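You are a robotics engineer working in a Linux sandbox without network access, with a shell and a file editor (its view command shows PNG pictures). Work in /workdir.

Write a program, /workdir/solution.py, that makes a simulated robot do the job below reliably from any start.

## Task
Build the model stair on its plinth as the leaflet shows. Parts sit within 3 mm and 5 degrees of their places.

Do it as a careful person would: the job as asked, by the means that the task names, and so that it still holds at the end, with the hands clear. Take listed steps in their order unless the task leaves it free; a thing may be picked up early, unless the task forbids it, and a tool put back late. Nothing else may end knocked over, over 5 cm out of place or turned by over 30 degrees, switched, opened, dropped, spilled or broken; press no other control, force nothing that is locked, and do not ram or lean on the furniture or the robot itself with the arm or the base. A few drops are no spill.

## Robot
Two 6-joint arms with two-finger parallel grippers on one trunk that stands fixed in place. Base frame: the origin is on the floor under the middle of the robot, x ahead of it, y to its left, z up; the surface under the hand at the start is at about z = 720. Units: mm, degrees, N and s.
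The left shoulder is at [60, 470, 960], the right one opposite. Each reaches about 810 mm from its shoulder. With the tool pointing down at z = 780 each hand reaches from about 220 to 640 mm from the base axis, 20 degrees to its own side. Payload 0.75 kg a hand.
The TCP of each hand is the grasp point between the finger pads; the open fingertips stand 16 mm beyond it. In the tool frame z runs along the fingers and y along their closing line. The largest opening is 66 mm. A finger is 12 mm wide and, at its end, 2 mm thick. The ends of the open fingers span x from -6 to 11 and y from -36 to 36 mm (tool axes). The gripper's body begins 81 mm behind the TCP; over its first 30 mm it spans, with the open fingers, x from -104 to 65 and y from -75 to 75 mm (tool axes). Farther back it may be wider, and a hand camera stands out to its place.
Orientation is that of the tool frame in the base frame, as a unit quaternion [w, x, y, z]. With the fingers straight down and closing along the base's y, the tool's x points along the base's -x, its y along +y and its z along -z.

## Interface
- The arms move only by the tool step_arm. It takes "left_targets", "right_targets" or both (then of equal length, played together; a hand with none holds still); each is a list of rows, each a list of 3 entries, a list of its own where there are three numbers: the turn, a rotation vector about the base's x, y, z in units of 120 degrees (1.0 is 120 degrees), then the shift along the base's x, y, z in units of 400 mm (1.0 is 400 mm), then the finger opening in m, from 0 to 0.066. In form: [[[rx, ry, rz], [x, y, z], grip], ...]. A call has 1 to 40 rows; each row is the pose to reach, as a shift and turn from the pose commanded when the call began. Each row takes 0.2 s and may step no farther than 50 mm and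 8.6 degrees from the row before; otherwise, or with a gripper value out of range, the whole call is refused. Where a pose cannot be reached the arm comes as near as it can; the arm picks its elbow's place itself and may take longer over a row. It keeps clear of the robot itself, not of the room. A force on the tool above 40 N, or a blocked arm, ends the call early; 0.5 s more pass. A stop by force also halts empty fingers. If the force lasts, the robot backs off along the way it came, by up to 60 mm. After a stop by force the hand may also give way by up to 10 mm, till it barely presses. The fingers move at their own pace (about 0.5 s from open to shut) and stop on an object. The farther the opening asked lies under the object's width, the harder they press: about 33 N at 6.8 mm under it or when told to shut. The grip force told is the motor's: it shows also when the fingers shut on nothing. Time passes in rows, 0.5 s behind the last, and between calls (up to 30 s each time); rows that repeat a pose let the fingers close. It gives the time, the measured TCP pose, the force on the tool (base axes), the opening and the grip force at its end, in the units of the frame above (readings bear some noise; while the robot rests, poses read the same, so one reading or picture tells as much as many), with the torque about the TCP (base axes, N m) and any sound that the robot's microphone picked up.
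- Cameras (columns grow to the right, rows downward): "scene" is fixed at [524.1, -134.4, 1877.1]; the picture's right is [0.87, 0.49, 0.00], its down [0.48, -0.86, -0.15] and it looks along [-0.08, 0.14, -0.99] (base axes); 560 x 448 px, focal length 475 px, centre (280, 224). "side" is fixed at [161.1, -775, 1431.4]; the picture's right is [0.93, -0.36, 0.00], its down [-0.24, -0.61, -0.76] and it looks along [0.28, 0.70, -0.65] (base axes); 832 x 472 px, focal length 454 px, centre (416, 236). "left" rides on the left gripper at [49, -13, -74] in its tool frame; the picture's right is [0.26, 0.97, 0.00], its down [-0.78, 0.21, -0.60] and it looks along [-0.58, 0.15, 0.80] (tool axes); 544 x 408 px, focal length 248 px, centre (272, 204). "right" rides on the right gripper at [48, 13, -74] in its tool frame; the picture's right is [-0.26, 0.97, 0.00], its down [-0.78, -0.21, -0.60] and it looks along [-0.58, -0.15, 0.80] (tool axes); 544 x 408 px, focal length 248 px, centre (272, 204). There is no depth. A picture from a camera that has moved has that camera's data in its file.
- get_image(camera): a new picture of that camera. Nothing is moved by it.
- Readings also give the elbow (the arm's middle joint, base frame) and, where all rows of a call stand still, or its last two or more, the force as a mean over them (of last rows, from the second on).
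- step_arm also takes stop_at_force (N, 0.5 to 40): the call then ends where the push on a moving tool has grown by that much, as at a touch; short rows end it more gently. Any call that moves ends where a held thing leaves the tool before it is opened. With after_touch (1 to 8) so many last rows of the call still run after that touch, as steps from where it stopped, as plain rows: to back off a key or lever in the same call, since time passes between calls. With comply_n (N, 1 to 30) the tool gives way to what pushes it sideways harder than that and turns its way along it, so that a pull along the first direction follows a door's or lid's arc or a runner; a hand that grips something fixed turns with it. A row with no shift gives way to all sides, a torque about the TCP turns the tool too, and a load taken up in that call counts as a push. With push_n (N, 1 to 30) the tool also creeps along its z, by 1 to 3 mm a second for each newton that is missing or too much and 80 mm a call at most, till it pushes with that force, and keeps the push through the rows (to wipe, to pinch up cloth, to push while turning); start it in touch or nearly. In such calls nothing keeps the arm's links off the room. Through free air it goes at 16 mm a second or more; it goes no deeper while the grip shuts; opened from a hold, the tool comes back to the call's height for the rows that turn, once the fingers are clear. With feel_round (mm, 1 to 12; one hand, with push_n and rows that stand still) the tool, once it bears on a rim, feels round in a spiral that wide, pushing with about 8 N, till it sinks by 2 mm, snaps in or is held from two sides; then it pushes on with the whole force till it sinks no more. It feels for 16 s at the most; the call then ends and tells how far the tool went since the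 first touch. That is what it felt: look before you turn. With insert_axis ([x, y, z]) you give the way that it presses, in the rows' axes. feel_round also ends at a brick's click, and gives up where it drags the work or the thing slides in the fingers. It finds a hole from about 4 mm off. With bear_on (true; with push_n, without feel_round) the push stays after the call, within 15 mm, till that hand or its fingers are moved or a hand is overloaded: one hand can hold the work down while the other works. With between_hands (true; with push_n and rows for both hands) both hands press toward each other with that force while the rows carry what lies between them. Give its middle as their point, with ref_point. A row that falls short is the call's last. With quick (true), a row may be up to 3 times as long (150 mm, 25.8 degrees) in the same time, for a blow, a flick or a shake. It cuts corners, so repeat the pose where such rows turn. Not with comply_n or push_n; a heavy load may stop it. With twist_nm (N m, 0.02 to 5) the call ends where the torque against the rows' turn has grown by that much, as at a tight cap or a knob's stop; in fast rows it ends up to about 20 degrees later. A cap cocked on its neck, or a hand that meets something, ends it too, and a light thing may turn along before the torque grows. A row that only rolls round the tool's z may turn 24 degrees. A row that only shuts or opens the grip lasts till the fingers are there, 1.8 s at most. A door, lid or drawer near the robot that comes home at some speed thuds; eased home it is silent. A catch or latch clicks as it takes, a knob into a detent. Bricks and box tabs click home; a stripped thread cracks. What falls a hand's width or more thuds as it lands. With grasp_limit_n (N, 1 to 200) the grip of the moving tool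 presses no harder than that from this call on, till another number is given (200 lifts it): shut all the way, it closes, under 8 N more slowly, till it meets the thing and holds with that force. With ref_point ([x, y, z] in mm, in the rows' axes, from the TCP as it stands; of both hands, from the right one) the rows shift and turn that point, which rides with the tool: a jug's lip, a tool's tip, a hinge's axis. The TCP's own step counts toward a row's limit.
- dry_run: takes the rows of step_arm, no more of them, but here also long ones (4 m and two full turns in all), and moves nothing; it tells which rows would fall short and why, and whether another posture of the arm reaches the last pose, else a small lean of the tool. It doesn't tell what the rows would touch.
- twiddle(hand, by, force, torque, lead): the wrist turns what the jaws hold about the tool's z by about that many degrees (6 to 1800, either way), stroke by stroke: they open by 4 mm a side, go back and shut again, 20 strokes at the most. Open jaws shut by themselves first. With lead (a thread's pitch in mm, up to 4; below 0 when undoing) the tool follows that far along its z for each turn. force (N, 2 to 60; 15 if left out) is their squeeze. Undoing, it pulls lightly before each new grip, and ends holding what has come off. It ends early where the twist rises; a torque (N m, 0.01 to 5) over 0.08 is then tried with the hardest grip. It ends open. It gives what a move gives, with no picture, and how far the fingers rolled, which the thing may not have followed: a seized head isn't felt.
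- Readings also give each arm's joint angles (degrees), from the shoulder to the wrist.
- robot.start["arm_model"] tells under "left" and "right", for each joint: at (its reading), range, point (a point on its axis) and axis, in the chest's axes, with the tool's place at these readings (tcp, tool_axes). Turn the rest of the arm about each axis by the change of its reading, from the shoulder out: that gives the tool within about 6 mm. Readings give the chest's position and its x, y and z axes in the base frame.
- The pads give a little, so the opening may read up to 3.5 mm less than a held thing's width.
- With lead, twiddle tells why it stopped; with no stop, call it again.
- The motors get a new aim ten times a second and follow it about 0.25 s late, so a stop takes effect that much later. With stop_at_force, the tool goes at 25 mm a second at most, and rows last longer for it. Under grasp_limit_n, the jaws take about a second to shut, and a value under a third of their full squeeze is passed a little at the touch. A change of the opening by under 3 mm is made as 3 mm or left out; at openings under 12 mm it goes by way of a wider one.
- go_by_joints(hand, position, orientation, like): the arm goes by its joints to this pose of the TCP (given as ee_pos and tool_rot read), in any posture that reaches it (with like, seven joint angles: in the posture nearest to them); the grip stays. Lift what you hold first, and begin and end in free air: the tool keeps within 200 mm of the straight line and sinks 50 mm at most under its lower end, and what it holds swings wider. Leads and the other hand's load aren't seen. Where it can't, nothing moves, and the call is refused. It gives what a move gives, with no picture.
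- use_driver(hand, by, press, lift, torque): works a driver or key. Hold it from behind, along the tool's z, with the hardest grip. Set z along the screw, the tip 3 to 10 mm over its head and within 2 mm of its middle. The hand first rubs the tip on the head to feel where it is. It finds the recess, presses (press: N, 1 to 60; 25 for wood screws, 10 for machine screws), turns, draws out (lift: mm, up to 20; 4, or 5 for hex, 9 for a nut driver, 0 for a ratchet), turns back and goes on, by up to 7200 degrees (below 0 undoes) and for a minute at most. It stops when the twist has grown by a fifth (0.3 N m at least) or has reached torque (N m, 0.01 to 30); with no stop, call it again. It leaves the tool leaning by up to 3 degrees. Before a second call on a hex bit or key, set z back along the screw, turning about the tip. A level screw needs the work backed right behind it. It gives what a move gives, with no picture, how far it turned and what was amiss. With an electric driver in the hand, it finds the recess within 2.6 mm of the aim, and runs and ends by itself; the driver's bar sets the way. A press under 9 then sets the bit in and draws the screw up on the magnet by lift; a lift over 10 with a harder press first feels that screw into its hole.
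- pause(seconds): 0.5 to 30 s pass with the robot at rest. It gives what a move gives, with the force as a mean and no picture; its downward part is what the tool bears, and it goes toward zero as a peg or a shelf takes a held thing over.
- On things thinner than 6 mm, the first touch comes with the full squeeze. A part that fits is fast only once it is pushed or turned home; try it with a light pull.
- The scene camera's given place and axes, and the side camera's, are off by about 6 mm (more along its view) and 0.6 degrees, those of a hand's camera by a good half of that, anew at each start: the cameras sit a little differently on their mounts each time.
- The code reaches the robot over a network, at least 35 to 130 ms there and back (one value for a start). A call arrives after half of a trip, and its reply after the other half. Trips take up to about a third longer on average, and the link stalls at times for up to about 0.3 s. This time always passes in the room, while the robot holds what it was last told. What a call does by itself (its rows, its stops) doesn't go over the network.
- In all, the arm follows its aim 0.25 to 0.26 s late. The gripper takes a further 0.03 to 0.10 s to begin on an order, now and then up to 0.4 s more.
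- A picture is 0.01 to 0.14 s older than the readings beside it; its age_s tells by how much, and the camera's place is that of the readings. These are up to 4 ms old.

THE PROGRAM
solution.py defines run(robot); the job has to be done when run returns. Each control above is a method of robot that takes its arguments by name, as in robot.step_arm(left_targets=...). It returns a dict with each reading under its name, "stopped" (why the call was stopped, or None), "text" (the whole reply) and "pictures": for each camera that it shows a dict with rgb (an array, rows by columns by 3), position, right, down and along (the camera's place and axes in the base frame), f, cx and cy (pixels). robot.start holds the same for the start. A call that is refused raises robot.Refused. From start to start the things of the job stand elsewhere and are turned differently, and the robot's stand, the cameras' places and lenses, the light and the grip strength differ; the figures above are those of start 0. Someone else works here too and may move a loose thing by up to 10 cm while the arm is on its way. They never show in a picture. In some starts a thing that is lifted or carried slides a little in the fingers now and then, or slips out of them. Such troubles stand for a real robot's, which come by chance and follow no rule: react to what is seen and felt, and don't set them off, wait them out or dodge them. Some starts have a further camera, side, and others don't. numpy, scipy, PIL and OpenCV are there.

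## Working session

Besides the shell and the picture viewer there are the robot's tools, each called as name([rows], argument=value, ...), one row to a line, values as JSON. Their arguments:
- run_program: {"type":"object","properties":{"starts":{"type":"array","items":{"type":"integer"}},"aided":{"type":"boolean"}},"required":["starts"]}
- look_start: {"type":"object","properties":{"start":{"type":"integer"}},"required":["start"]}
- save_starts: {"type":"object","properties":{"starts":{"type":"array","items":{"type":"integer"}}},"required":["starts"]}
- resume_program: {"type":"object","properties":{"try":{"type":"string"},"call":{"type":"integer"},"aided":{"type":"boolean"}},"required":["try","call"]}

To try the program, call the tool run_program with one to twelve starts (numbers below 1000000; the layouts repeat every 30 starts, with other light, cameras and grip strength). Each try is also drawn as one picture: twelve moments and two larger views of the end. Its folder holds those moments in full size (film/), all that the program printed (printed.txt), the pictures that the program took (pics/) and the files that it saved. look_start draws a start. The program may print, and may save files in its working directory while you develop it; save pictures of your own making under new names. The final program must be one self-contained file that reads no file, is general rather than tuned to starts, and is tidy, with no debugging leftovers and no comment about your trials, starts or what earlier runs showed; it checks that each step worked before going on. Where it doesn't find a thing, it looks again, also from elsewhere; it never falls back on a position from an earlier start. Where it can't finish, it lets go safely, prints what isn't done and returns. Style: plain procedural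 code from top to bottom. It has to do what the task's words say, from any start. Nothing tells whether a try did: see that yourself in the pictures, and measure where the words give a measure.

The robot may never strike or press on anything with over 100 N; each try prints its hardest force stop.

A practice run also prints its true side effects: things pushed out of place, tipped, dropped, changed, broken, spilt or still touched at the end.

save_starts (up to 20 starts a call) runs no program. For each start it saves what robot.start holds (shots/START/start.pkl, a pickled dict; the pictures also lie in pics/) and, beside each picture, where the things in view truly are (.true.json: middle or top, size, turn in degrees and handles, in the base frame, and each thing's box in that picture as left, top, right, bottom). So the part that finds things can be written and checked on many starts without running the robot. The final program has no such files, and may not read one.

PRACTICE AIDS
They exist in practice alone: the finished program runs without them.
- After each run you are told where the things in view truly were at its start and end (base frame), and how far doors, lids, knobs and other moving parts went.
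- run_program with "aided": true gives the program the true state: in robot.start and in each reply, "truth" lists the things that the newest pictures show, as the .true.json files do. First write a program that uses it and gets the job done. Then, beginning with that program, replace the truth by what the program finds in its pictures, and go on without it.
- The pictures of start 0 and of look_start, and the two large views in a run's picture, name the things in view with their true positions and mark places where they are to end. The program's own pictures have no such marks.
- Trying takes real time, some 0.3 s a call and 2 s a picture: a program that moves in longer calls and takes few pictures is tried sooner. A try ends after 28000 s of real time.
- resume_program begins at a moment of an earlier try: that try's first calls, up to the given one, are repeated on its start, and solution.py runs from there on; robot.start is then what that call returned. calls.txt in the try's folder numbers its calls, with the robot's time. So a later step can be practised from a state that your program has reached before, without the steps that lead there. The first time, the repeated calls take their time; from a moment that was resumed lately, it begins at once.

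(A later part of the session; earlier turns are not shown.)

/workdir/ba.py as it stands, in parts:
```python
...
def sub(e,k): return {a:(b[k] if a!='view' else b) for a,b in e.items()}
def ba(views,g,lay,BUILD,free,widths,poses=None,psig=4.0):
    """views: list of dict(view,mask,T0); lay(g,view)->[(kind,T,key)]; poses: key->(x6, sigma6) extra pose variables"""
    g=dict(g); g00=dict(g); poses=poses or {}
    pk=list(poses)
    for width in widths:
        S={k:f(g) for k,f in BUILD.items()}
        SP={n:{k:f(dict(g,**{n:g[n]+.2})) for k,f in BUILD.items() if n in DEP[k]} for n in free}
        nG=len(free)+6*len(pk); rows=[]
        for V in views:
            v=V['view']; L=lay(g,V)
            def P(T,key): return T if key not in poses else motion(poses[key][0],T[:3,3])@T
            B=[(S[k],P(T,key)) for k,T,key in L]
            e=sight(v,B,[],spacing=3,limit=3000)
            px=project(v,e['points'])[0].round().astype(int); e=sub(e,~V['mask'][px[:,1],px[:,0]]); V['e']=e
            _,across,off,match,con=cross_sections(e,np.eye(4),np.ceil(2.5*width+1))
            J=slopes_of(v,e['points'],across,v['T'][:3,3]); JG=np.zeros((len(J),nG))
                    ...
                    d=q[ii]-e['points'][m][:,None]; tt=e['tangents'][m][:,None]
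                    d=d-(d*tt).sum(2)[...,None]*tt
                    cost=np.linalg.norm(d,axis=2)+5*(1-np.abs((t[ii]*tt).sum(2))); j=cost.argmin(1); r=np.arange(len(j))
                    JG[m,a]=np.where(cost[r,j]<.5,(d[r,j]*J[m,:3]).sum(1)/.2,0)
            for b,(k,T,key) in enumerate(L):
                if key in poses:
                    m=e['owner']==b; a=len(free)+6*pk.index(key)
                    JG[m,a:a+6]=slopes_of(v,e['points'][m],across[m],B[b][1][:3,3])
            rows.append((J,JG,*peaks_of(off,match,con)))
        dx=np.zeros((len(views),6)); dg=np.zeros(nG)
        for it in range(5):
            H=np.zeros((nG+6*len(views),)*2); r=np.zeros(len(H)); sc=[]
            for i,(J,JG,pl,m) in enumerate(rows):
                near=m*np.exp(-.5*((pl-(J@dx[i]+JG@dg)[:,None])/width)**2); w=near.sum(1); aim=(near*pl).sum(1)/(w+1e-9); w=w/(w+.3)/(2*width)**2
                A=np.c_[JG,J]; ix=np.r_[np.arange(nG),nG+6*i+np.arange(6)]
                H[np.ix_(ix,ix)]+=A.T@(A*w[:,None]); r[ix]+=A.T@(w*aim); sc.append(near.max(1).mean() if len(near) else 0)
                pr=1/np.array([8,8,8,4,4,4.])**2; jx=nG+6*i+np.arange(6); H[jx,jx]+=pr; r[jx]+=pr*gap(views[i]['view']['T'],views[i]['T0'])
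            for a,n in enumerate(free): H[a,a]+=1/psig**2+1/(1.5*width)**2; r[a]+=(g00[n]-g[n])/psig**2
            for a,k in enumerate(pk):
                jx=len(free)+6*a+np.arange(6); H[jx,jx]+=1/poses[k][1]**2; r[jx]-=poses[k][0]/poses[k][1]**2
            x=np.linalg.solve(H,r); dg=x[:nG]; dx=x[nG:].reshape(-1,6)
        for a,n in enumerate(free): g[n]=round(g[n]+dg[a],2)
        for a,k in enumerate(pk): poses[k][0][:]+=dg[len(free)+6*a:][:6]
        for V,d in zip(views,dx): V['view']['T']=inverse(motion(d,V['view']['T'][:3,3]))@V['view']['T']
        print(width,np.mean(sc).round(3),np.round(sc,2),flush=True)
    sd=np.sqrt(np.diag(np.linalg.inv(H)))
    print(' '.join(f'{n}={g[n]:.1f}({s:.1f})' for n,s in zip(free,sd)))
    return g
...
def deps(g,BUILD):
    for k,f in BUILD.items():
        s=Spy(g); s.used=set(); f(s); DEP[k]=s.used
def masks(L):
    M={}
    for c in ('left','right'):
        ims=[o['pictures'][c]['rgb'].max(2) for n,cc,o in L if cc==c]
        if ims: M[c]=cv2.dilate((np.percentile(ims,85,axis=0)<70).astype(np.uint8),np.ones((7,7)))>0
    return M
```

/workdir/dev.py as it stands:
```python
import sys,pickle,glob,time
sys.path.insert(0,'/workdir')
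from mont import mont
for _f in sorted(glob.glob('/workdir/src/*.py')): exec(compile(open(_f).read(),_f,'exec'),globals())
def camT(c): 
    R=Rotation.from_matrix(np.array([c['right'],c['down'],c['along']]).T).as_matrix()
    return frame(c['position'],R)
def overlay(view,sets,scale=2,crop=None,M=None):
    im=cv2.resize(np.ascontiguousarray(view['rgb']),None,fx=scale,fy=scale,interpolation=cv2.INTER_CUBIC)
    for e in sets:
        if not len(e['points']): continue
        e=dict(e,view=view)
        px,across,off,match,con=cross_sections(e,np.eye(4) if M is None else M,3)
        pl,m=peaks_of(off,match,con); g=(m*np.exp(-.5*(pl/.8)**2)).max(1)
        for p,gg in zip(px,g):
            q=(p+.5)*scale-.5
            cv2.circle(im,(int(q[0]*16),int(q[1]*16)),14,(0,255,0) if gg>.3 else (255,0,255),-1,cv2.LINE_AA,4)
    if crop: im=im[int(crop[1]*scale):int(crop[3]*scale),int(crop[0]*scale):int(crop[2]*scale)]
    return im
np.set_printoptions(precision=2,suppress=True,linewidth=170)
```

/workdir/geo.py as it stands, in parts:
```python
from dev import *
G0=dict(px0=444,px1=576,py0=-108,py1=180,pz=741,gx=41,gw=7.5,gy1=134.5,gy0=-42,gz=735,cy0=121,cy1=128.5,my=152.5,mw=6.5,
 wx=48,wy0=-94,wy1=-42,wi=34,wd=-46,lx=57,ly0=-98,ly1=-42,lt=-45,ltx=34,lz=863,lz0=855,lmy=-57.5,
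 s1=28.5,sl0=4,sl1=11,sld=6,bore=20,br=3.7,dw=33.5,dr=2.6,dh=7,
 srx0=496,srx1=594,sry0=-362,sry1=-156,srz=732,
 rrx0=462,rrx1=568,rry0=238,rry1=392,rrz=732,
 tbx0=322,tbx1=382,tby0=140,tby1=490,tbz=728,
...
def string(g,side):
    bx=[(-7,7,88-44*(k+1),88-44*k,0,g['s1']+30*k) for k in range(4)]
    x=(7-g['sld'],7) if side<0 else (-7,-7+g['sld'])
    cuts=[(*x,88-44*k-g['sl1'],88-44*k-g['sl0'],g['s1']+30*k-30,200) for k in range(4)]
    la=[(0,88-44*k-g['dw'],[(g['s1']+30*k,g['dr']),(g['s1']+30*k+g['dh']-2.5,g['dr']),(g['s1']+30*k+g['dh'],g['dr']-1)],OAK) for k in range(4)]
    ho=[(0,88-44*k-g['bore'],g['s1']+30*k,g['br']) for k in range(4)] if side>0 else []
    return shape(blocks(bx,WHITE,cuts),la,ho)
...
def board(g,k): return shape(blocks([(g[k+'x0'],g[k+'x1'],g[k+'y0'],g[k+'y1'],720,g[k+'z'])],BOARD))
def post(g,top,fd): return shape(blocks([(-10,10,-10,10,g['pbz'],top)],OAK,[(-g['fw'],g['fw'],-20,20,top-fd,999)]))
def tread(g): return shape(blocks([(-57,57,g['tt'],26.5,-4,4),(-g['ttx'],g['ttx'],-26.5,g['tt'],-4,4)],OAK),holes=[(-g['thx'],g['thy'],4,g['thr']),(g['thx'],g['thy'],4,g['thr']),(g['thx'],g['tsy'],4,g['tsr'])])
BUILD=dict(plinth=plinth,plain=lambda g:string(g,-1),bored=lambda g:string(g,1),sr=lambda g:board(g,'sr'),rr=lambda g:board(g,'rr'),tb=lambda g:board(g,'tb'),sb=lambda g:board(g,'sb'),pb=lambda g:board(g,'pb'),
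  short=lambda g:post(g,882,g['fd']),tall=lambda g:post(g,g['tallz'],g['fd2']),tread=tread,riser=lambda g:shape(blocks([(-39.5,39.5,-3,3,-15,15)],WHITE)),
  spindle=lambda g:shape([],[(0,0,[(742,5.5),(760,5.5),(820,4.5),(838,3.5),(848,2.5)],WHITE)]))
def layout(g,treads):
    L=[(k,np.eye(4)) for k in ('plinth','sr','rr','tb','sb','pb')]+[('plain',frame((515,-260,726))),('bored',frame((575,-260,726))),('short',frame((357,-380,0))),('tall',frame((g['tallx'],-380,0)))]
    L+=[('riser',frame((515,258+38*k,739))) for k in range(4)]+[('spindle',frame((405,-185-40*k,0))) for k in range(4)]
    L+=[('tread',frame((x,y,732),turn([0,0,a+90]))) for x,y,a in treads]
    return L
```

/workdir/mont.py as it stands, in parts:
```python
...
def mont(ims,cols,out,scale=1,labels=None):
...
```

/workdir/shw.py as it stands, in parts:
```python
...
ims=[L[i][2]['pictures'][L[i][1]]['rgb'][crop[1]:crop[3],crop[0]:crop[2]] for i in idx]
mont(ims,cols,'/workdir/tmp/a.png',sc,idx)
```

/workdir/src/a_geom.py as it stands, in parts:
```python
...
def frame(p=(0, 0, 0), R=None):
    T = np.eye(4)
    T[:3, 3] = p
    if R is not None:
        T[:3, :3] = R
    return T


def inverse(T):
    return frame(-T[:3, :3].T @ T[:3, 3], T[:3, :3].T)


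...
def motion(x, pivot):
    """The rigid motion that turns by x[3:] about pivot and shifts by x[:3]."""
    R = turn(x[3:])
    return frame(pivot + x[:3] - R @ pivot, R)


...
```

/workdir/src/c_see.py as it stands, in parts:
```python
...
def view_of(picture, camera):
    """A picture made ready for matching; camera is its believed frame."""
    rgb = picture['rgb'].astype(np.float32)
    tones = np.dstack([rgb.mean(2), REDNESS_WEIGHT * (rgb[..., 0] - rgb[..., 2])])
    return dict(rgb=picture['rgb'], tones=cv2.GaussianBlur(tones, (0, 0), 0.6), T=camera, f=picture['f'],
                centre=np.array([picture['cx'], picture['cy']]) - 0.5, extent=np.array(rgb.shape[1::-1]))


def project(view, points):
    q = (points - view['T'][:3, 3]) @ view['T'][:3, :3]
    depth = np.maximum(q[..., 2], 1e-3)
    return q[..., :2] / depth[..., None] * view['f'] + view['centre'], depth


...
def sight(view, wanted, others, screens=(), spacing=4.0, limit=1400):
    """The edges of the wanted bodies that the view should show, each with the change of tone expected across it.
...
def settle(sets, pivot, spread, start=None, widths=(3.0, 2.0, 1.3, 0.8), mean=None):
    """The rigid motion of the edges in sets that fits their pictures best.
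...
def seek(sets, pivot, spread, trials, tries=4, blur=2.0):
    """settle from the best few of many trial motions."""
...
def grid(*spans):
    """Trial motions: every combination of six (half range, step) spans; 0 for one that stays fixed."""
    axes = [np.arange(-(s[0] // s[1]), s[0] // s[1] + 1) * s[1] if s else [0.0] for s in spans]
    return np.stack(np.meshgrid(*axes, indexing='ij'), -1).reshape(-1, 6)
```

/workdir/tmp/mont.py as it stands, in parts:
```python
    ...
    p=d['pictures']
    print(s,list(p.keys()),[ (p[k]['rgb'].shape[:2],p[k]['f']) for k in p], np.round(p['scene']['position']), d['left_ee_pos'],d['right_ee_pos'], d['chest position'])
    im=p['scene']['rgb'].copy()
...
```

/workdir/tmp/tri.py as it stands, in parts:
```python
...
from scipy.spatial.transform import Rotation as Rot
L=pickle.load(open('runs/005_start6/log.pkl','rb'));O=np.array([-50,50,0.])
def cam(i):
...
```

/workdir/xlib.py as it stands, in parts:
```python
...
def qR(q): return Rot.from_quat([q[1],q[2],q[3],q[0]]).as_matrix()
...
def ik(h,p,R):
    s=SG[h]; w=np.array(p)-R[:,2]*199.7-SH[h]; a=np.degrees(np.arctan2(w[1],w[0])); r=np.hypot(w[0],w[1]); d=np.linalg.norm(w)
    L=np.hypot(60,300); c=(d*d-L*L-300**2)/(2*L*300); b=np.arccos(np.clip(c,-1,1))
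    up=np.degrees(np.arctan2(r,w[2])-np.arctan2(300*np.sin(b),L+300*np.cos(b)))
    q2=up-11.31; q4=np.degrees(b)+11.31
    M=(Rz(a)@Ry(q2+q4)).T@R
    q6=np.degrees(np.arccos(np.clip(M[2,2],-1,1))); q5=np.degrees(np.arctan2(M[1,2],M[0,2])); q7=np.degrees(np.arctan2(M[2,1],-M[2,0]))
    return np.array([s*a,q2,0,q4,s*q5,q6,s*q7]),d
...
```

```bash
cd /workdir; ls runs; sed -n 14,95p runs/*start21/x.txt
```

```text
002_start1
004_start0
005_start6
006_start21
left t 35.0 cmd [363.1 308.7 961.8] err [-3.8 -0.6  2.5] [-0.7  1.1  0.4] F [-9.7, 5.6, -3.4] w 66.0 None
left t 37.2 cmd [422.3 188.4 822.4] err [-4.6  7.1 -1.2] [0.1 1.8 0.2] F [-8.9, 6.8, 2.6] w 66.0 None
left t 38.4 cmd [423.3 188.4 822.4] err [-4.8  6.3 -0.7] [0.1 1.7 0.2] F [-9.0, 6.8, 2.0] w 66.0 None
left t 39.6 cmd [424.3 188.4 822.4] err [-4.3  5.2 -0.6] [-0.   1.5  0.2] F [-10.6, 7.3, 1.6] w 66.0 None
left t 40.7 cmd [425.3 188.4 822.4] err [-4.3  4.3  0. ] [-0.   1.5  0.2] F [-9.5, 7.3, 0.8] w 66.0 None
left t 41.9 cmd [426.3 188.4 822.4] err [-4.6  3.4 -0.5] [-0.   1.5  0.2] F [-9.8, 7.2, 0.6] w 66.0 None
left t 43.1 cmd [427.3 188.4 822.4] err [-5.4  3.3 -0.4] [-0.2  1.5  0.2] F [-9.2, 6.2, 0.6] w 66.0 None
left t 44.2 cmd [429.3 188.4 822.4] err [-5.8  2.7 -0.3] [-0.1  1.6 -0. ] F [-10.0, 5.9, 0.9] w 66.0 None
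left t 45.4 cmd [431.3 188.4 822.4] err [-5.5  3.2 -0.3] [-0.   1.5  0.1] F [-10.1, 6.7, 2.0] w 66.0 None
left t 46.6 cmd [433.3 188.4 822.4] err [-5.8  2.5 -0.3] [-0.   1.5 -0. ] F [-10.1, 6.9, 1.3] w 66.0 None
left t 47.8 cmd [435.3 188.4 822.4] err [-4.9  2.2 -0.2] [-0.   1.5 -0. ] F [-10.9, 6.8, 1.5] w 66.0 None
left t 48.9 cmd [434.3 188.4 822.4] err [-3.7  2.2 -0.2] [-0.   1.5 -0. ] F [-5.7, 3.8, 0.7] w 66.0 None
left t 50.1 cmd [433.3 188.4 822.4] err [-2.7  2.1 -0.1] [-0.   1.5 -0. ] F [-5.7, 3.3, 0.6] w 66.0 None
left t 51.2 cmd [432.3 188.4 822.4] err [-1.7  2.1 -0.2] [-0.   1.5 -0. ] F [4.3, -2.7, 0.2] w 66.0 None
left t 52.4 cmd [431.3 188.4 822.4] err [-0.8  2.2 -0.3] [-0.   1.5 -0. ] F [5.8, -3.4, 1.2] w 66.0 None
left t 53.5 cmd [430.3 188.4 822.4] err [-0.9  3.  -1.7] [-0.1  1.7 -0. ] F [6.6, -5.8, 0.7] w 66.0 None
left t 54.7 cmd [428.3 188.4 822.4] err [-1.7  2.6 -3.8] [ 0.1  1.9 -0. ] F [8.5, -5.2, -1.3] w 66.0 None
left t 55.8 cmd [426.3 188.4 822.4] err [-2.7  3.8 -6.6] [0.3 2.1 0.1] F [9.7, -6.2, -3.3] w 66.0 None
left t 56.9 cmd [424.3 188.4 822.4] err [-2.5  3.8 -7.3] [0.3 2.3 0.1] F [11.8, -7.6, -4.8] w 66.0 None
left t 58.1 cmd [422.3 188.4 822.4] err [-3.1  4.1 -7.8] [0.5 2.3 0.1] F [12.1, -9.2, -4.2] w 66.0 None
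left t 59.3 cmd [420.3 188.4 822.4] err [-3.1  4.5 -6.9] [0.5 2.3 0.1] F [11.8, -8.1, -4.6] w 66.0 None
left t 60.4 cmd [418.3 188.4 822.4] err [-3.1  3.8 -7.3] [0.5 2.3 0.1] F [11.5, -8.0, -4.8] w 66.0 None
left t 61.5 cmd [416.3 188.4 822.4] err [-3.1  4.3 -7.9] [0.5 2.3 0.1] F [11.4, -8.0, -4.8] w 66.0 None
left t 62.7 cmd [414.3 188.4 822.4] err [-2.8  3.5 -7.9] [0.5 2.3 0.1] F [12.7, -7.3, -4.3] w 66.0 None
left t 63.9 cmd [416.3 188.4 822.4] err [-5.   3.5 -7.8] [0.5 2.3 0.1] F [5.8, -5.0, -5.1] w 66.0 None
left t 65.1 cmd [418.3 188.4 822.4] err [-6.5  3.9 -7.5] [0.3 2.3 0.1] F [-0.1, -0.5, -3.8] w 66.0 None
left t 66.2 cmd [420.3 188.4 822.4] err [-6.6  3.9 -5.9] [0.4 2.2 0.1] F [-5.1, 4.3, -3.1] w 66.0 None
left t 67.4 cmd [422.3 188.4 822.4] err [-7.   2.9 -4. ] [0.2 2.1 0.1] F [-7.1, 4.2, -1.8] w 66.0 None
left t 68.6 cmd [422.3 189.4 822.4] err [-6.7  2.4 -3.7] [0.2 2.1 0.1] F [-6.4, 4.0, -2.5] w 66.0 None
left t 69.7 cmd [422.3 190.4 822.4] err [-5.8  2.2 -3.8] [0.2 2.1 0.1] F [-1.0, -0.6, -0.8] w 66.0 None
left t 70.9 cmd [422.3 191.4 822.4] err [-4.5  2.8 -3.7] [0.2 2.1 0.1] F [2.3, -2.1, -0.5] w 66.0 None
left t 72.1 cmd [422.3 192.4 822.4] err [-4.5  1.8 -3.6] [0.1 2.  0.1] F [3.3, -2.6, -1.1] w 66.0 None
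left t 73.2 cmd [422.3 193.4 822.4] err [-3.7  1.9 -3.5] [ 0.1  2.  -0. ] F [5.7, -5.3, -1.1] w 66.0 None
left t 74.4 cmd [422.3 195.4 822.4] err [-3.3  1.4 -4.4] [ 0.3  2.  -0. ] F [9.1, -6.5, -1.6] w 66.0 None
left t 75.5 cmd [422.3 197.4 822.4] err [-3.1  1.1 -4.5] [ 0.3  2.  -0. ] F [8.5, -6.6, -1.6] w 66.0 None
left t 76.7 cmd [422.3 199.4 822.4] err [-4.2  1.8 -6.5] [ 0.5  2.3 -0. ] F [12.4, -9.2, -2.9] w 66.0 None
left t 77.8 cmd [422.3 201.4 822.4] err [-4.8  1.9 -7.5] [ 0.5  2.3 -0. ] F [12.0, -8.6, -5.0] w 66.0 None
left t 79.0 cmd [422.3 200.4 822.4] err [-4.8  3.  -7.4] [ 0.5  2.3 -0. ] F [11.0, -8.0, -4.0] w 66.0 None
left t 80.2 cmd [422.3 199.4 822.4] err [-4.9  4.  -7.3] [ 0.5  2.3 -0. ] F [6.8, -5.4, -4.8] w 66.0 None
left t 81.3 cmd [422.3 198.4 822.4] err [-4.8  5.  -7.1] [ 0.5  2.3 -0. ] F [4.1, -2.8, -3.8] w 66.0 None
left t 82.5 cmd [422.3 197.4 822.4] err [-4.8  5.9 -7. ] [0.3 2.3 0.1] F [4.3, -2.6, -2.7] w 66.0 None
left t 83.6 cmd [422.3 196.4 822.4] err [-5.   6.3 -6.5] [0.3 2.3 0.1] F [-1.0, 0.9, -3.7] w 66.0 None
left t 84.8 cmd [422.3 194.4 822.4] err [-6.2  5.7 -5.7] [0.4 2.2 0.1] F [-3.6, 3.6, -2.3] w 66.0 None
left t 86.0 cmd [422.3 192.4 822.4] err [-6.2  5.4 -5.1] [0.3 2.  0.1] F [-5.2, 3.7, -1.4] w 66.0 None
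left t 87.1 cmd [422.3 190.4 822.4] err [-4.7  5.5 -3.6] [0.1 1.7 0.1] F [-6.3, 4.6, -1.8] w 66.0 None
left t 88.3 cmd [422.3 188.4 822.4] err [-4.5  4.8 -2.2] [-0.   1.5  0.1] F [-6.4, 4.7, 0.1] w 66.0 None
left t 89.4 cmd [422.3 186.4 822.4] err [-4.6  5.  -1.2] [-0.1  1.4  0.1] F [-8.9, 6.6, -1.1] w 66.0 None
left t 90.6 cmd [422.3 184.4 822.4] err [-3.5  4.1  0.3] [-0.2  1.3  0.1] F [-9.8, 8.6, 1.5] w 66.0 None
left t 91.7 cmd [422.3 182.4 822.4] err [-4.8  4.2 -0.3] [-0.3  1.4 -0. ] F [-9.1, 7.5, 0.0] w 66.0 None
left t 92.9 cmd [422.3 180.4 822.4] err [-4.2  4.  -0.1] [-0.3  1.4 -0. ] F [-9.2, 7.6, 1.8] w 66.0 None
left t 94.0 cmd [422.3 182.4 822.4] err [-4.1  1.8 -0.1] [-0.2  1.3 -0. ] F [-4.8, 4.0, 0.3] w 66.0 None
left t 95.2 cmd [422.3 184.4 822.4] err [-4.1 -0.1 -0.1] [-0.2  1.3 -0. ] F [3.0, -2.4, -0.1] w 66.0 None
left t 96.3 cmd [422.3 186.4 822.4] err [-2.5 -0.1 -0.4] [-0.2  1.2 -0.2] F [5.3, -4.2, 1.8] w 66.0 None
left t 97.5 cmd [422.3 188.4 822.4] err [-2.9  0.5 -1.7] [-0.1  1.4 -0. ] F [5.8, -5.5, -1.3] w 66.0 None
left t 98.6 cmd [422.3 188.4 823.4] err [-2.9  0.9 -2.8] [ 0.1  1.5 -0. ] F [5.4, -5.2, -1.4] w 66.0 None
left t 99.7 cmd [422.3 188.4 824.4] err [-2.8  1.1 -3.8] [ 0.1  1.5 -0. ] F [6.3, -5.0, -1.3] w 66.0 None
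left t 100.9 cmd [422.3 188.4 825.4] err [-3.   1.2 -4.9] [ 0.1  1.5 -0. ] F [6.3, -4.5, -3.0] w 66.0 None
left t 102.0 cmd [422.3 188.4 826.4] err [-3.3  1.5 -6.1] [ 0.   1.6 -0. ] F [6.8, -4.8, -4.4] w 66.0 None
left t 103.2 cmd [422.3 188.4 827.4] err [-4.3  2.2 -7. ] [ 0.2  1.9 -0. ] F [4.2, -4.3, -3.5] w 66.0 None
left t 104.3 cmd [422.3 188.4 829.4] err [-5.2  2.8 -8.9] [ 0.3  2.  -0. ] F [6.3, -4.9, -7.2] w 66.0 None
left t 105.4 cmd [422.3 188.4 831.4] err [ -6.1   3.1 -10.2] [ 0.5  2.3 -0. ] F [3.2, -1.4, -6.9] w 66.0 None
left t 106.6 cmd [422.3 188.4 833.4] err [-6.2  3.5 -9.9] [ 0.5  2.3 -0.2] F [3.5, -2.2, -7.0] w 66.0 None
left t 107.7 cmd [422.3 188.4 835.4] err [ -7.    4.2 -11.1] [ 0.7  2.6 -0.2] F [0.1, -0.4, -7.0] w 66.0 None
left t 108.9 cmd [422.3 188.4 834.4] err [-6.7  4.1 -9.7] [ 0.6  2.5 -0.2] F [3.9, -3.8, -5.4] w 66.0 None
left t 110.0 cmd [422.3 188.4 833.4] err [-6.1  3.7 -8.5] [ 0.6  2.4 -0.2] F [3.5, -2.4, -4.7] w 66.0 None
left t 111.2 cmd [422.3 188.4 832.4] err [-5.7  3.4 -7.2] [ 0.5  2.3 -0.2] F [1.9, -1.4, -3.7] w 66.0 None
left t 112.4 cmd [422.3 188.4 831.4] err [-5.3  2.8 -5.8] [ 0.4  2.1 -0.2] F [3.0, -3.8, -3.1] w 66.0 None
left t 113.5 cmd [422.3 188.4 830.4] err [-5.1  2.7 -4.6] [ 0.4  2.1 -0.2] F [1.0, -0.7, -1.4] w 66.0 None
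left t 114.7 cmd [422.3 188.4 828.4] err [-3.5  1.9 -2.3] [ 0.   1.6 -0. ] F [3.9, -2.7, 1.0] w 66.0 None
left t 115.9 cmd [422.3 188.4 826.4] err [-2.7  1.4 -0.4] [-0.2  1.3 -0. ] F [4.0, -4.3, 0.3] w 66.0 None
left t 117.0 cmd [422.3 188.4 824.4] err [-2.5  1.2  1.5] [-0.1  1.2 -0. ] F [4.6, -2.9, 1.8] w 66.0 None
left t 118.2 cmd [422.3 188.4 822.4] err [-1.8  0.8  3.3] [-0.2  1.1 -0. ] F [2.8, -1.7, 2.8] w 66.0 None
left t 119.3 cmd [422.3 188.4 820.4] err [-1.1  0.4  5. ] [-0.5  0.7  0.1] F [2.3, -2.3, 4.9] w 66.0 None
left t 120.5 cmd [422.3 188.4 818.4] err [-1.3  0.9  4.5] [-0.5  0.7  0.1] F [1.3, -1.3, 5.1] w 66.0 None
left t 121.6 cmd [422.3 188.4 816.4] err [-1.5  1.   4. ] [-0.4  0.8  0. ] F [1.9, -2.2, 4.6] w 66.0 None
left t 122.9 cmd [422.3 188.4 814.4] err [-1.6  1.3  3.6] [-0.3  0.9  0. ] F [-0.3, -0.5, 3.3] w 66.0 None
left t 124.0 cmd [422.3 188.4 816.4] err [-1.7  1.3  1.4] [-0.3  0.9  0. ] F [-2.0, 2.2, 1.2] w 66.0 None
left t 125.2 cmd [422.3 188.4 818.4] err [-2.7  2.1 -0.4] [-0.2  1.3 -0. ] F [-0.2, -0.4, 0.5] w 66.0 None
left t 126.3 cmd [422.3 188.4 820.4] err [-3.3  2.4 -2.9] [-0.2  1.3 -0. ] F [2.9, -1.4, -1.5] w 66.0 None
left t 127.5 cmd [422.3 188.4 822.4] err [-4.1  2.8 -4.9] [ 0.   1.6 -0. ] F [1.7, -0.3, -3.4] w 66.0 None
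[418.2, 191.1, 817.8]
left t 134.5 cmd [400. 300. 980.] err [-3.4  1.1 -7.3] [ 0.1  1.  -0.3] F [-0.4, -1.1, -5.9] w 66.0 None
```

```bash
cd /workdir; python3 - <<'E'
s=open('ba.py').read()
s=s.replace("nG=len(free)+6*len(pk); rows=[]","nG=len(free)+6*len(pk)+3; rows=[]")
s=s.replace("            rows.append((J,JG,","            pp=project(v,e['points'])[0]-v['centre']; JG[:,-3]=(pp*across).sum(1)/v['f']; JG[:,-2:]=across\n            rows.append((J,JG,")
s=s.replace("            x=np.linalg.solve(H,r)","            jx=np.arange(nG-3,nG); H[jx,jx]+=INTR\n            x=np.linalg.solve(H,r)")
s=s.replace("        print(width,np.mean(sc).round(3),np.round(sc,2),flush=True)","        for V in views: V['view']['f']+=dg[-3]; V['view']['centre']=V['view']['centre']+dg[-2:]\n        print(width,np.mean(sc).round(3),np.min(sc).round(2),views[0]['view']['f'],views[0]['view']['centre'],flush=True)")
s+="INTR=1.0\n"
open('ba.py','w').write(s)
s=open('geo.py').read()
s=s.replace("c=510","c=g['c']").replace("G0=dict(","G0=dict(c=510,tl=57,tw=26.5,rl=39.5,rt=3,sw=7,pw=10,").replace("551-g","c+g['gx']-g").replace("551+g","c+g['gx']+g").replace("(-57,57,g['tt'],26.5","(-g['tl'],g['tl'],g['tt'],g['tw']").replace("(-39.5,39.5,-3,3","(-g['rl'],g['rl'],-g['rt'],g['rt']").replace("bx=[(-7,7,","bx=[(-g['sw'],g['sw'],").replace("x=(7-g['sld'],7) if side<0 else (-7,-7+g['sld'])","x=(7-g['sld'],9) if side<0 else (-9,-7+g['sld'])").replace("(-10,10,-10,10,","(-g['pw'],g['pw'],-g['pw'],g['pw'],")
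open('geo.py','w').write(s)
E
cat > tmp/t.py <<'E'
import sys;sys.path.insert(0,'/workdir')
from ba import *
L=pickle.load(open('runs/006_start21/log.pkl','rb'));M=masks(L+pickle.load(open('runs/005_start6/log.pkl','rb'))*2)
g,views,poses=pickle.load(open('tmp/ba1.pkl','rb'));g=dict(G0,**g)
g.update(lx=56,wx=48,wi=35,gx=42,lz=863,lz0=855,wd=-41.5)
deps(g,BUILD)
trs={6:[(351,190,-87),(349,267,-92),(356,345,-93),(351,437,-82)],21:[(353,197,-83),(355,275,-88),(349,366,-84),(339,444,-92)]}
def lay(g,V): return [(k,T,((V['s'],i) if k=='tread' else None)) for i,(k,T) in enumerate(layout(g,trs[V['s']]))]
for V in views: V['s']=6
S={k:f(g) for k,f in BUILD.items()};B=[(S[k],T) for k,T,_ in lay(g,dict(s=21))]
for i in range(len(L)):
    if L[i][0]=='step' and i%25: continue
    pic=L[i][2]['pictures'][L[i][1]]; T=frame((50,-50,0))@camT(pic)
    v=view_of(pic,T); e=sight(v,B,[]); piv=T[:3,3]+T[:3,2]*-30
    px=project(v,e['points'])[0].round().astype(int); e=sub(e,~M[L[i][1]][px[:,1],px[:,0]])
    x,cov,m=seek([e],piv,np.diag([8,8,8,4,4,4.])**2,grid(0,0,0,(6,.7),(6,.7),(5,1))); v['T']=inverse(motion(x,piv))@T
    print(i,x,m.mean())
    views.append(dict(view=v,T0=T,mask=M[L[i][1]],i=100+i,s=21))
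poses={(s,i):(np.zeros(6),np.array([.4,.4,.01,.01,.01,.4])) for i in range(18,22) for s in trs}
g=ba(views,g,lay,BUILD,list(g),[3,3,2,2,1.4,1,1,.7,.7],poses)
pickle.dump((g,views,poses),open('tmp/ba2.pkl','wb'))
idx=[V['i'] for V in views if V['i']>=100];idx=idx[2:8]+idx[-4:-1]
mont([overlay(V['view'],[V['e']],1.5,(60,0,490,330)) for V in views if V['i'] in idx],3,'tmp/a.png',1,idx)
E
export OMP_NUM_THREADS=1; time python3 tmp/t.py
```

```text
0 [-0.28 -2.13 -3.76  1.58 -1.6   0.01] 0.4472122427954092
1 [ 2.95 -2.11  0.59  1.57 -0.27  0.69] 0.364727540990256
2 [ 1.03 -1.26 -0.71  1.72 -1.38 -0.38] 0.5512113810571815
3 [ 3.98 -2.6   0.97  1.93 -1.32 -0.09] 0.5308815950436645
4 [ 6.32 -3.61 -4.05  1.93  0.17  0.46] 0.45920753814280985
5 [ 7.11  0.38  2.18  1.18 -0.76  0.32] 0.423556406680786
6 [ 2.44 -7.19  4.69  3.46 -1.1   0.44] 0.435777868831868
7 [ 4.27 -0.62 -3.04  1.49  0.06 -1.22] 0.504498533955057
8 [ 4.14 -1.02 -1.68  1.73 -0.2  -0.83] 0.5302710506267291
9 [ 4.42 -0.87  0.09  1.93 -0.8  -0.06] 0.5115049821807703
10 [ 0.08 -0.43 -4.33  1.54 -1.65  0.29] 0.4349021282716805
11 [-0.17 -2.47 -1.87  2.46 -1.22  0.84] 0.56067149147746
25 [ 3.3  -2.55 -0.09  2.14 -0.78 -0.33] 0.5209274318333336
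50 [ 2.5  -2.35  2.14  2.08 -0.3  -0.17] 0.498539163180364
75 [ 2.42 -3.    2.98  2.32 -0.35 -0.06] 0.46951750226455136
92 [ 6.5  -0.22 -5.17  2.59  0.05  1.62] 0.6237670950111409
93 [-1.05 -2.27 -2.68  0.68  0.74  0.9 ] 0.45362567105722884
94 [ 1.49 -3.19 -0.43  2.68  0.94  1.48] 0.5203666744943926
3 0.754 0.66 246.8860753854253 [271.33 202.69]
3 0.764 0.67 246.46055392864346 [271.3  202.36]
2 0.748 0.65 246.9842941958626 [271.38 202.81]
2 0.748 0.65 247.17590604870279 [271.41 202.95]
1.4 0.729 0.62 247.60459765754806 [271.46 203.28]
1 0.67 0.56 247.86055495601516 [271.44 203.51]
1 0.699 0.59 247.9443371272853 [271.51 203.61]
0.7 0.633 0.52 248.09837273033884 [271.56 203.77]
0.7 0.632 0.52 248.12838839285337 [271.59 203.79]
c=515.4(0.1) tl=57.2(0.0) tw=26.0(0.1) rl=39.8(0.1) rt=2.6(0.0) sw=7.3(0.0) pw=9.7(0.0) px0=443.2(0.1) px1=587.2(0.1) py0=-108.0(0.1) py1=187.1(0.1) pz=741.6(0.1) gx=42.0(0.0) gw=7.1(0.0) gy1=137.3(0.1) gy0=-39.0(0.3) gz=719.9(1.0) cy0=127.7(0.1) cy1=134.4(0.1) my=158.1(0.1) mw=7.1(0.1) wx=49.5(0.1) wy0=-95.3(0.1) wy1=-39.1(0.1) wi=34.4(0.1) wd=-42.1(0.1) lx=57.2(0.1) ly0=-99.1(0.1) ly1=-39.6(0.1) lt=-42.1(0.1) ltx=35.0(0.2) lz=861.6(0.1) lz0=854.3(0.1) lmy=-56.1(0.1) s1=31.8(0.1) sl0=3.0(0.1) sl1=9.2(0.1) sld=4.9(0.1) bore=19.7(0.1) br=3.0(0.1) dw=33.2(0.1) dr=2.4(0.1) dh=7.4(0.4) srx0=497.0(0.1) srx1=593.0(0.1) sry0=-364.2(0.1) sry1=-156.0(0.1) srz=735.3(0.1) rrx0=463.2(0.1) rrx1=567.5(0.1) rry0=239.2(0.1) rry1=391.2(0.1) rrz=731.7(0.1) tbx0=318.0(0.1) tbx1=386.1(0.1) tby0=144.1(0.1) tby1=488.1(0.3) tbz=727.8(0.1) sbx0=386.9(0.1) sbx1=423.2(0.1) sby0=-325.3(0.1) sby1=-165.1(0.1) sbz=743.5(0.1) pbx0=332.1(0.2) pbx1=448.0(0.1) pby0=-402.0(0.2) pby1=-357.8(0.1) pbz=741.5(0.2) tallx=423.0(0.1) tallz=897.7(0.2) fw=4.4(0.1) fd=41.9(0.7) fd2=32.8(0.4) tt=-23.9(0.1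) ttx=34.2(0.1) thy=-13.3(0.1) thx=42.0(0.1) thr=2.7(0.0) tsy=0.3(0.1) tsr=3.9(0.1)
real	1m41.254s
user	1m40.815s
sys	0m0.508s
```

View /workdir/tmp/a.png

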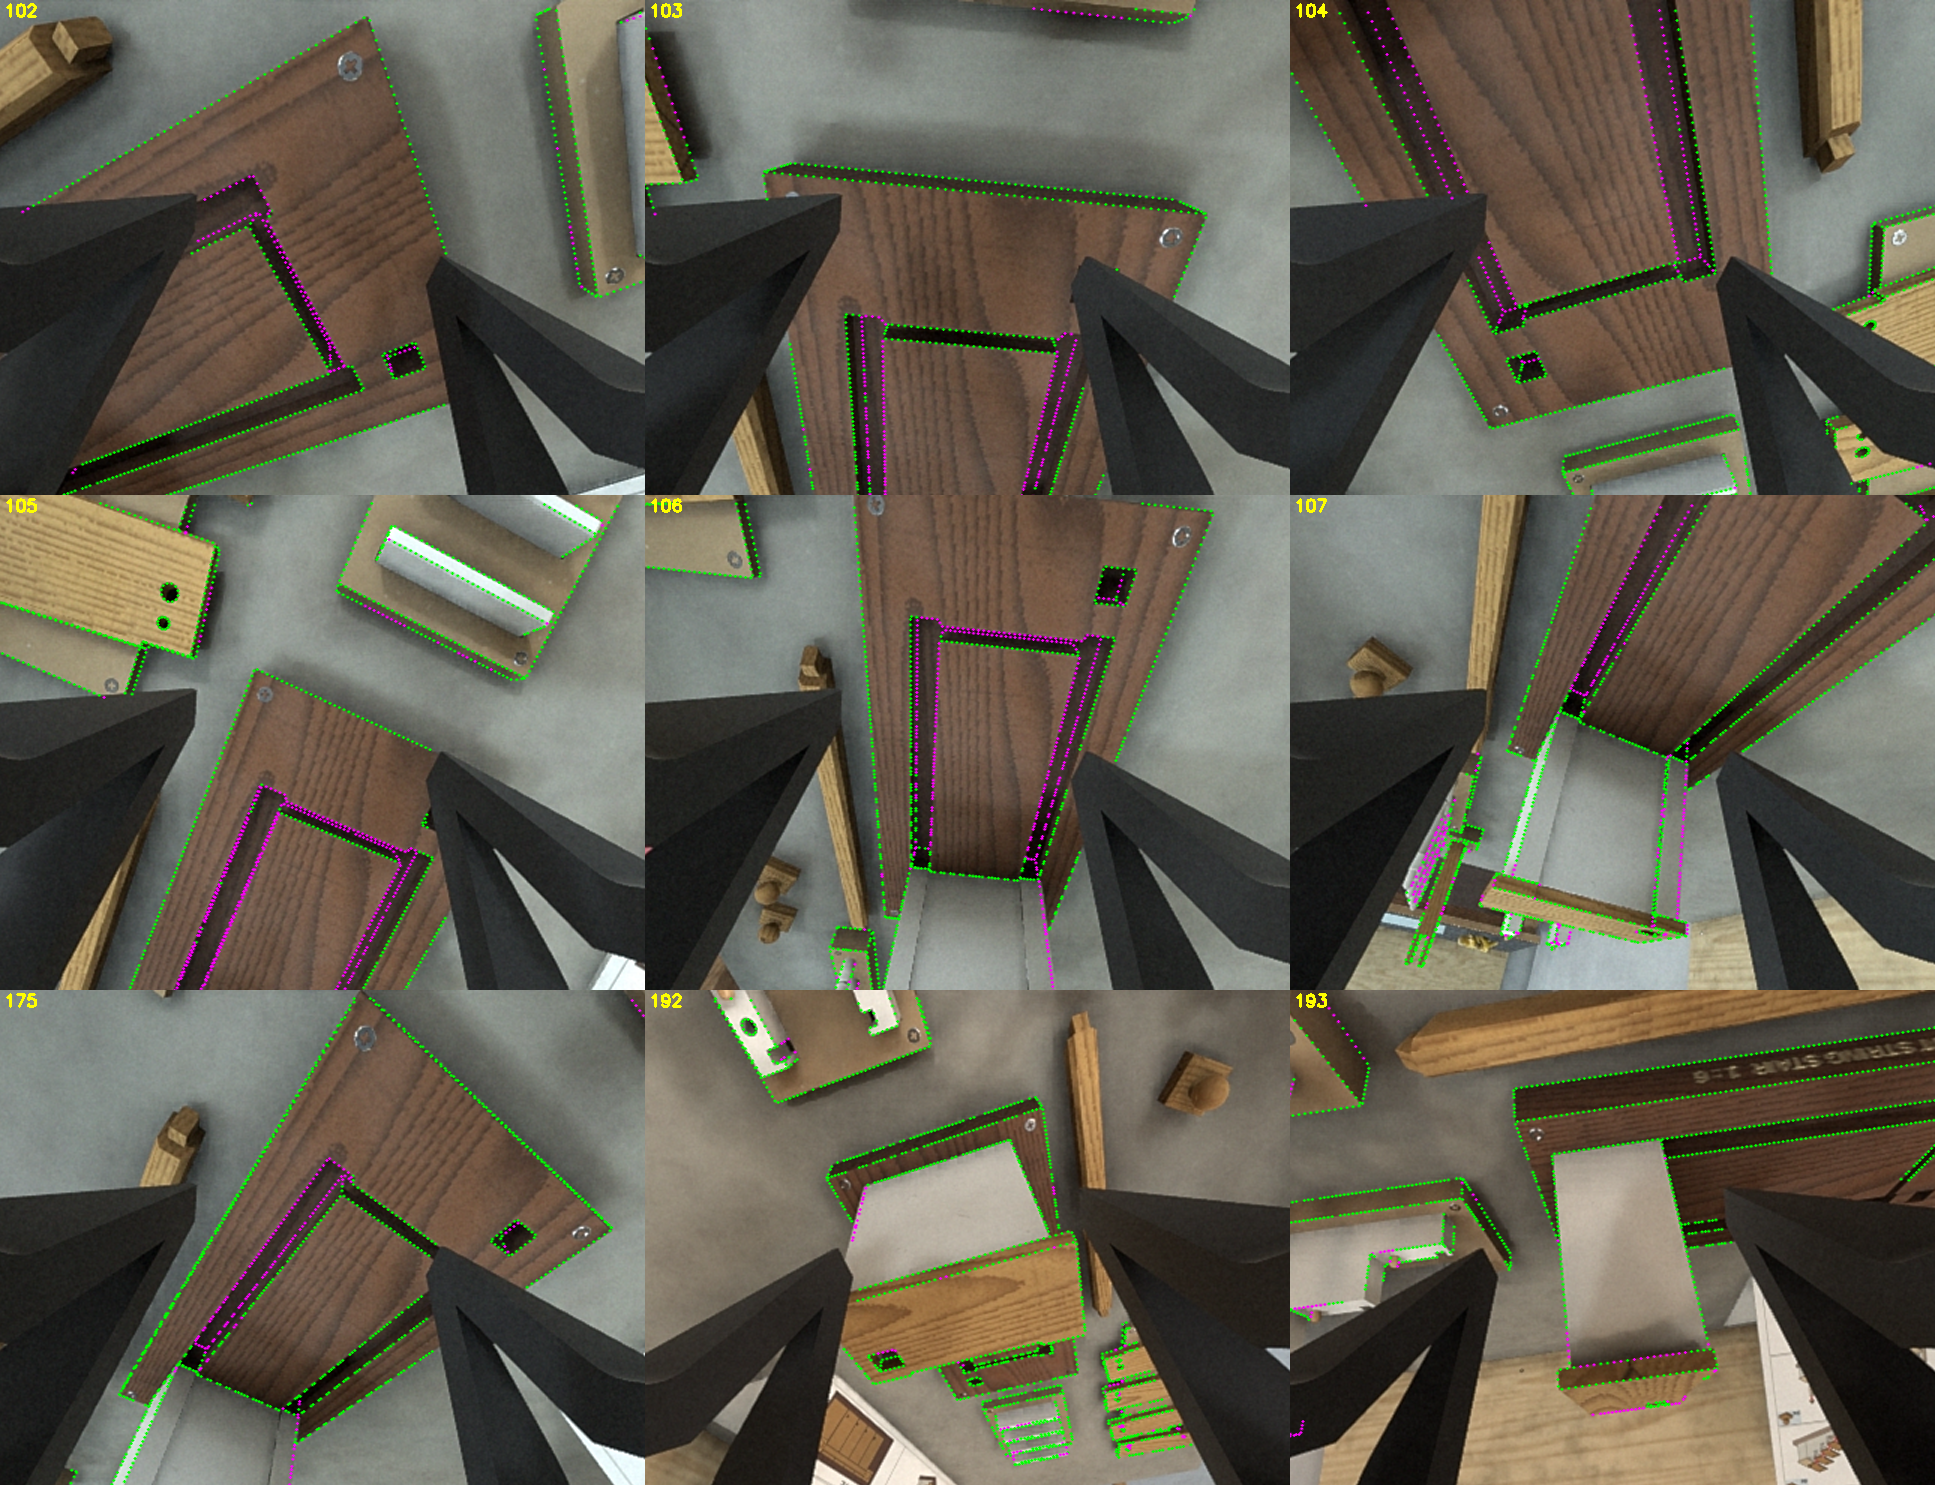

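```bash
cd /workdir; cat > tmp/t.py <<'E'
import sys;sys.path.insert(0,'/workdir')
from ba import *
import xlib
L=pickle.load(open('runs/006_start21/log.pkl','rb'));M=masks(L+pickle.load(open('runs/005_start6/log.pkl','rb'))*2)
g,views,poses=pickle.load(open('tmp/ba2.pkl','rb'));g['gz']=732
pickle.dump((g,views,poses),open('tmp/ba2.pkl','wb'))
S={k:f(g) for k,f in BUILD.items()};B=[(S[k],T) for k,T in layout(g,[(353,197,-83),(355,275,-88),(349,366,-84),(339,444,-92)])]
O=frame((50,-50,0));corr=None;out=[]
for i in range(len(L)):
    if L[i][0]!='step': continue
    pic=L[i][2]['pictures']['left']; T=O@camT(pic); rd=L[i][2]['reading']
    if corr is None: corr=[V for V in views if V['i']==125][0]; corr=inverse(corr['T0'])@corr['view']['T']
    v=view_of(pic,T@corr)
    for k in range(2):
        e=sight(v,B,[]); piv=v['T'][:3,3]
        px=project(v,e['points'])[0].round().astype(int); e=sub(e,~M[L[i][1]][px[:,1],px[:,0]])
        x,cov,m=settle([e],piv,np.diag([8,8,8,4,4,4.])**2); v['T']=inverse(motion(x,piv))@v['T']
    corr=inverse(T)@v['T']
    tool=frame(rd['left_ee_pos'],xlib.qR(rd['left_tool_rot'])); mount=inverse(tool)@camT(pic)
    if not out: mount0=mount; print(mount)
    tt=inverse(O)@v['T']@inverse(mount0)
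    qc=xlib.ik('left',*L[i][2]['cmd']['left'])[0]; qt=xlib.ik('left',tt[:3,3],tt[:3,:3])[0]; qr=np.array(rd['left_joint angles']); qp=xlib.ik('left',tool[:3,3],tool[:3,:3])[0]
    out.append((qc,qr,qt,qp,L[i][2]['cmd']['left'][0],tool[:3,3],tt[:3,3]))
pickle.dump(out,open('tmp/steps.pkl','wb'))
W=900;H=210;im=np.full((H*6,W*2,3),255,np.uint8)
def plot(r,c,ys,name):
    lo=min(np.min(y) for y in ys);hi=max(np.max(y) for y in ys)
    for y,col in zip(ys,[(0,0,0),(255,0,0),(0,0,255),(0,160,0)]):
        p=np.c_[c*W+10+np.arange(len(y))*(W-20)/len(y),r*H+H-10-(np.array(y)-lo)/(hi-lo)*(H-30)].astype(np.int32);cv2.polylines(im,[p],False,col,1,cv2.LINE_AA)
        for q in p: cv2.circle(im,tuple(q),2,col,-1)
    cv2.putText(im,f'{name} range {hi-lo:.2f}',(c*W+10,r*H+15),0,.5,(0,0,0),1)
A=[np.array([o[k] for o in out]) for k in range(7)]
for r,j in enumerate((0,1,3,4,5,6)): plot(r,0,[A[0][:,j],A[1][:,j],A[2][:,j]-(A[2][:,j]-A[1][:,j]).mean()],f'q{j+1} off {(A[2][:,j]-A[1][:,j]).mean():.2f}')
for j in range(3): plot(j,1,[A[4][:,j],A[5][:,j],A[6][:,j]-(A[6]-A[5])[:,j].mean()],'xyz'[j]); plot(j+3,1,[(A[6]-A[5])[:,j]],'true-read '+'xyz'[j])
mont([im],1,'tmp/a.png')
E
time python3 tmp/t.py
```

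```text
[[  0.25  -0.78  -0.58  48.09]
 [  0.97   0.2    0.15 -12.94]
 [  0.    -0.6    0.8  -73.3 ]
 [  0.     0.     0.     1.  ]]
real	0m9.721s
user	0m17.040s
sys	0m0.400s
```

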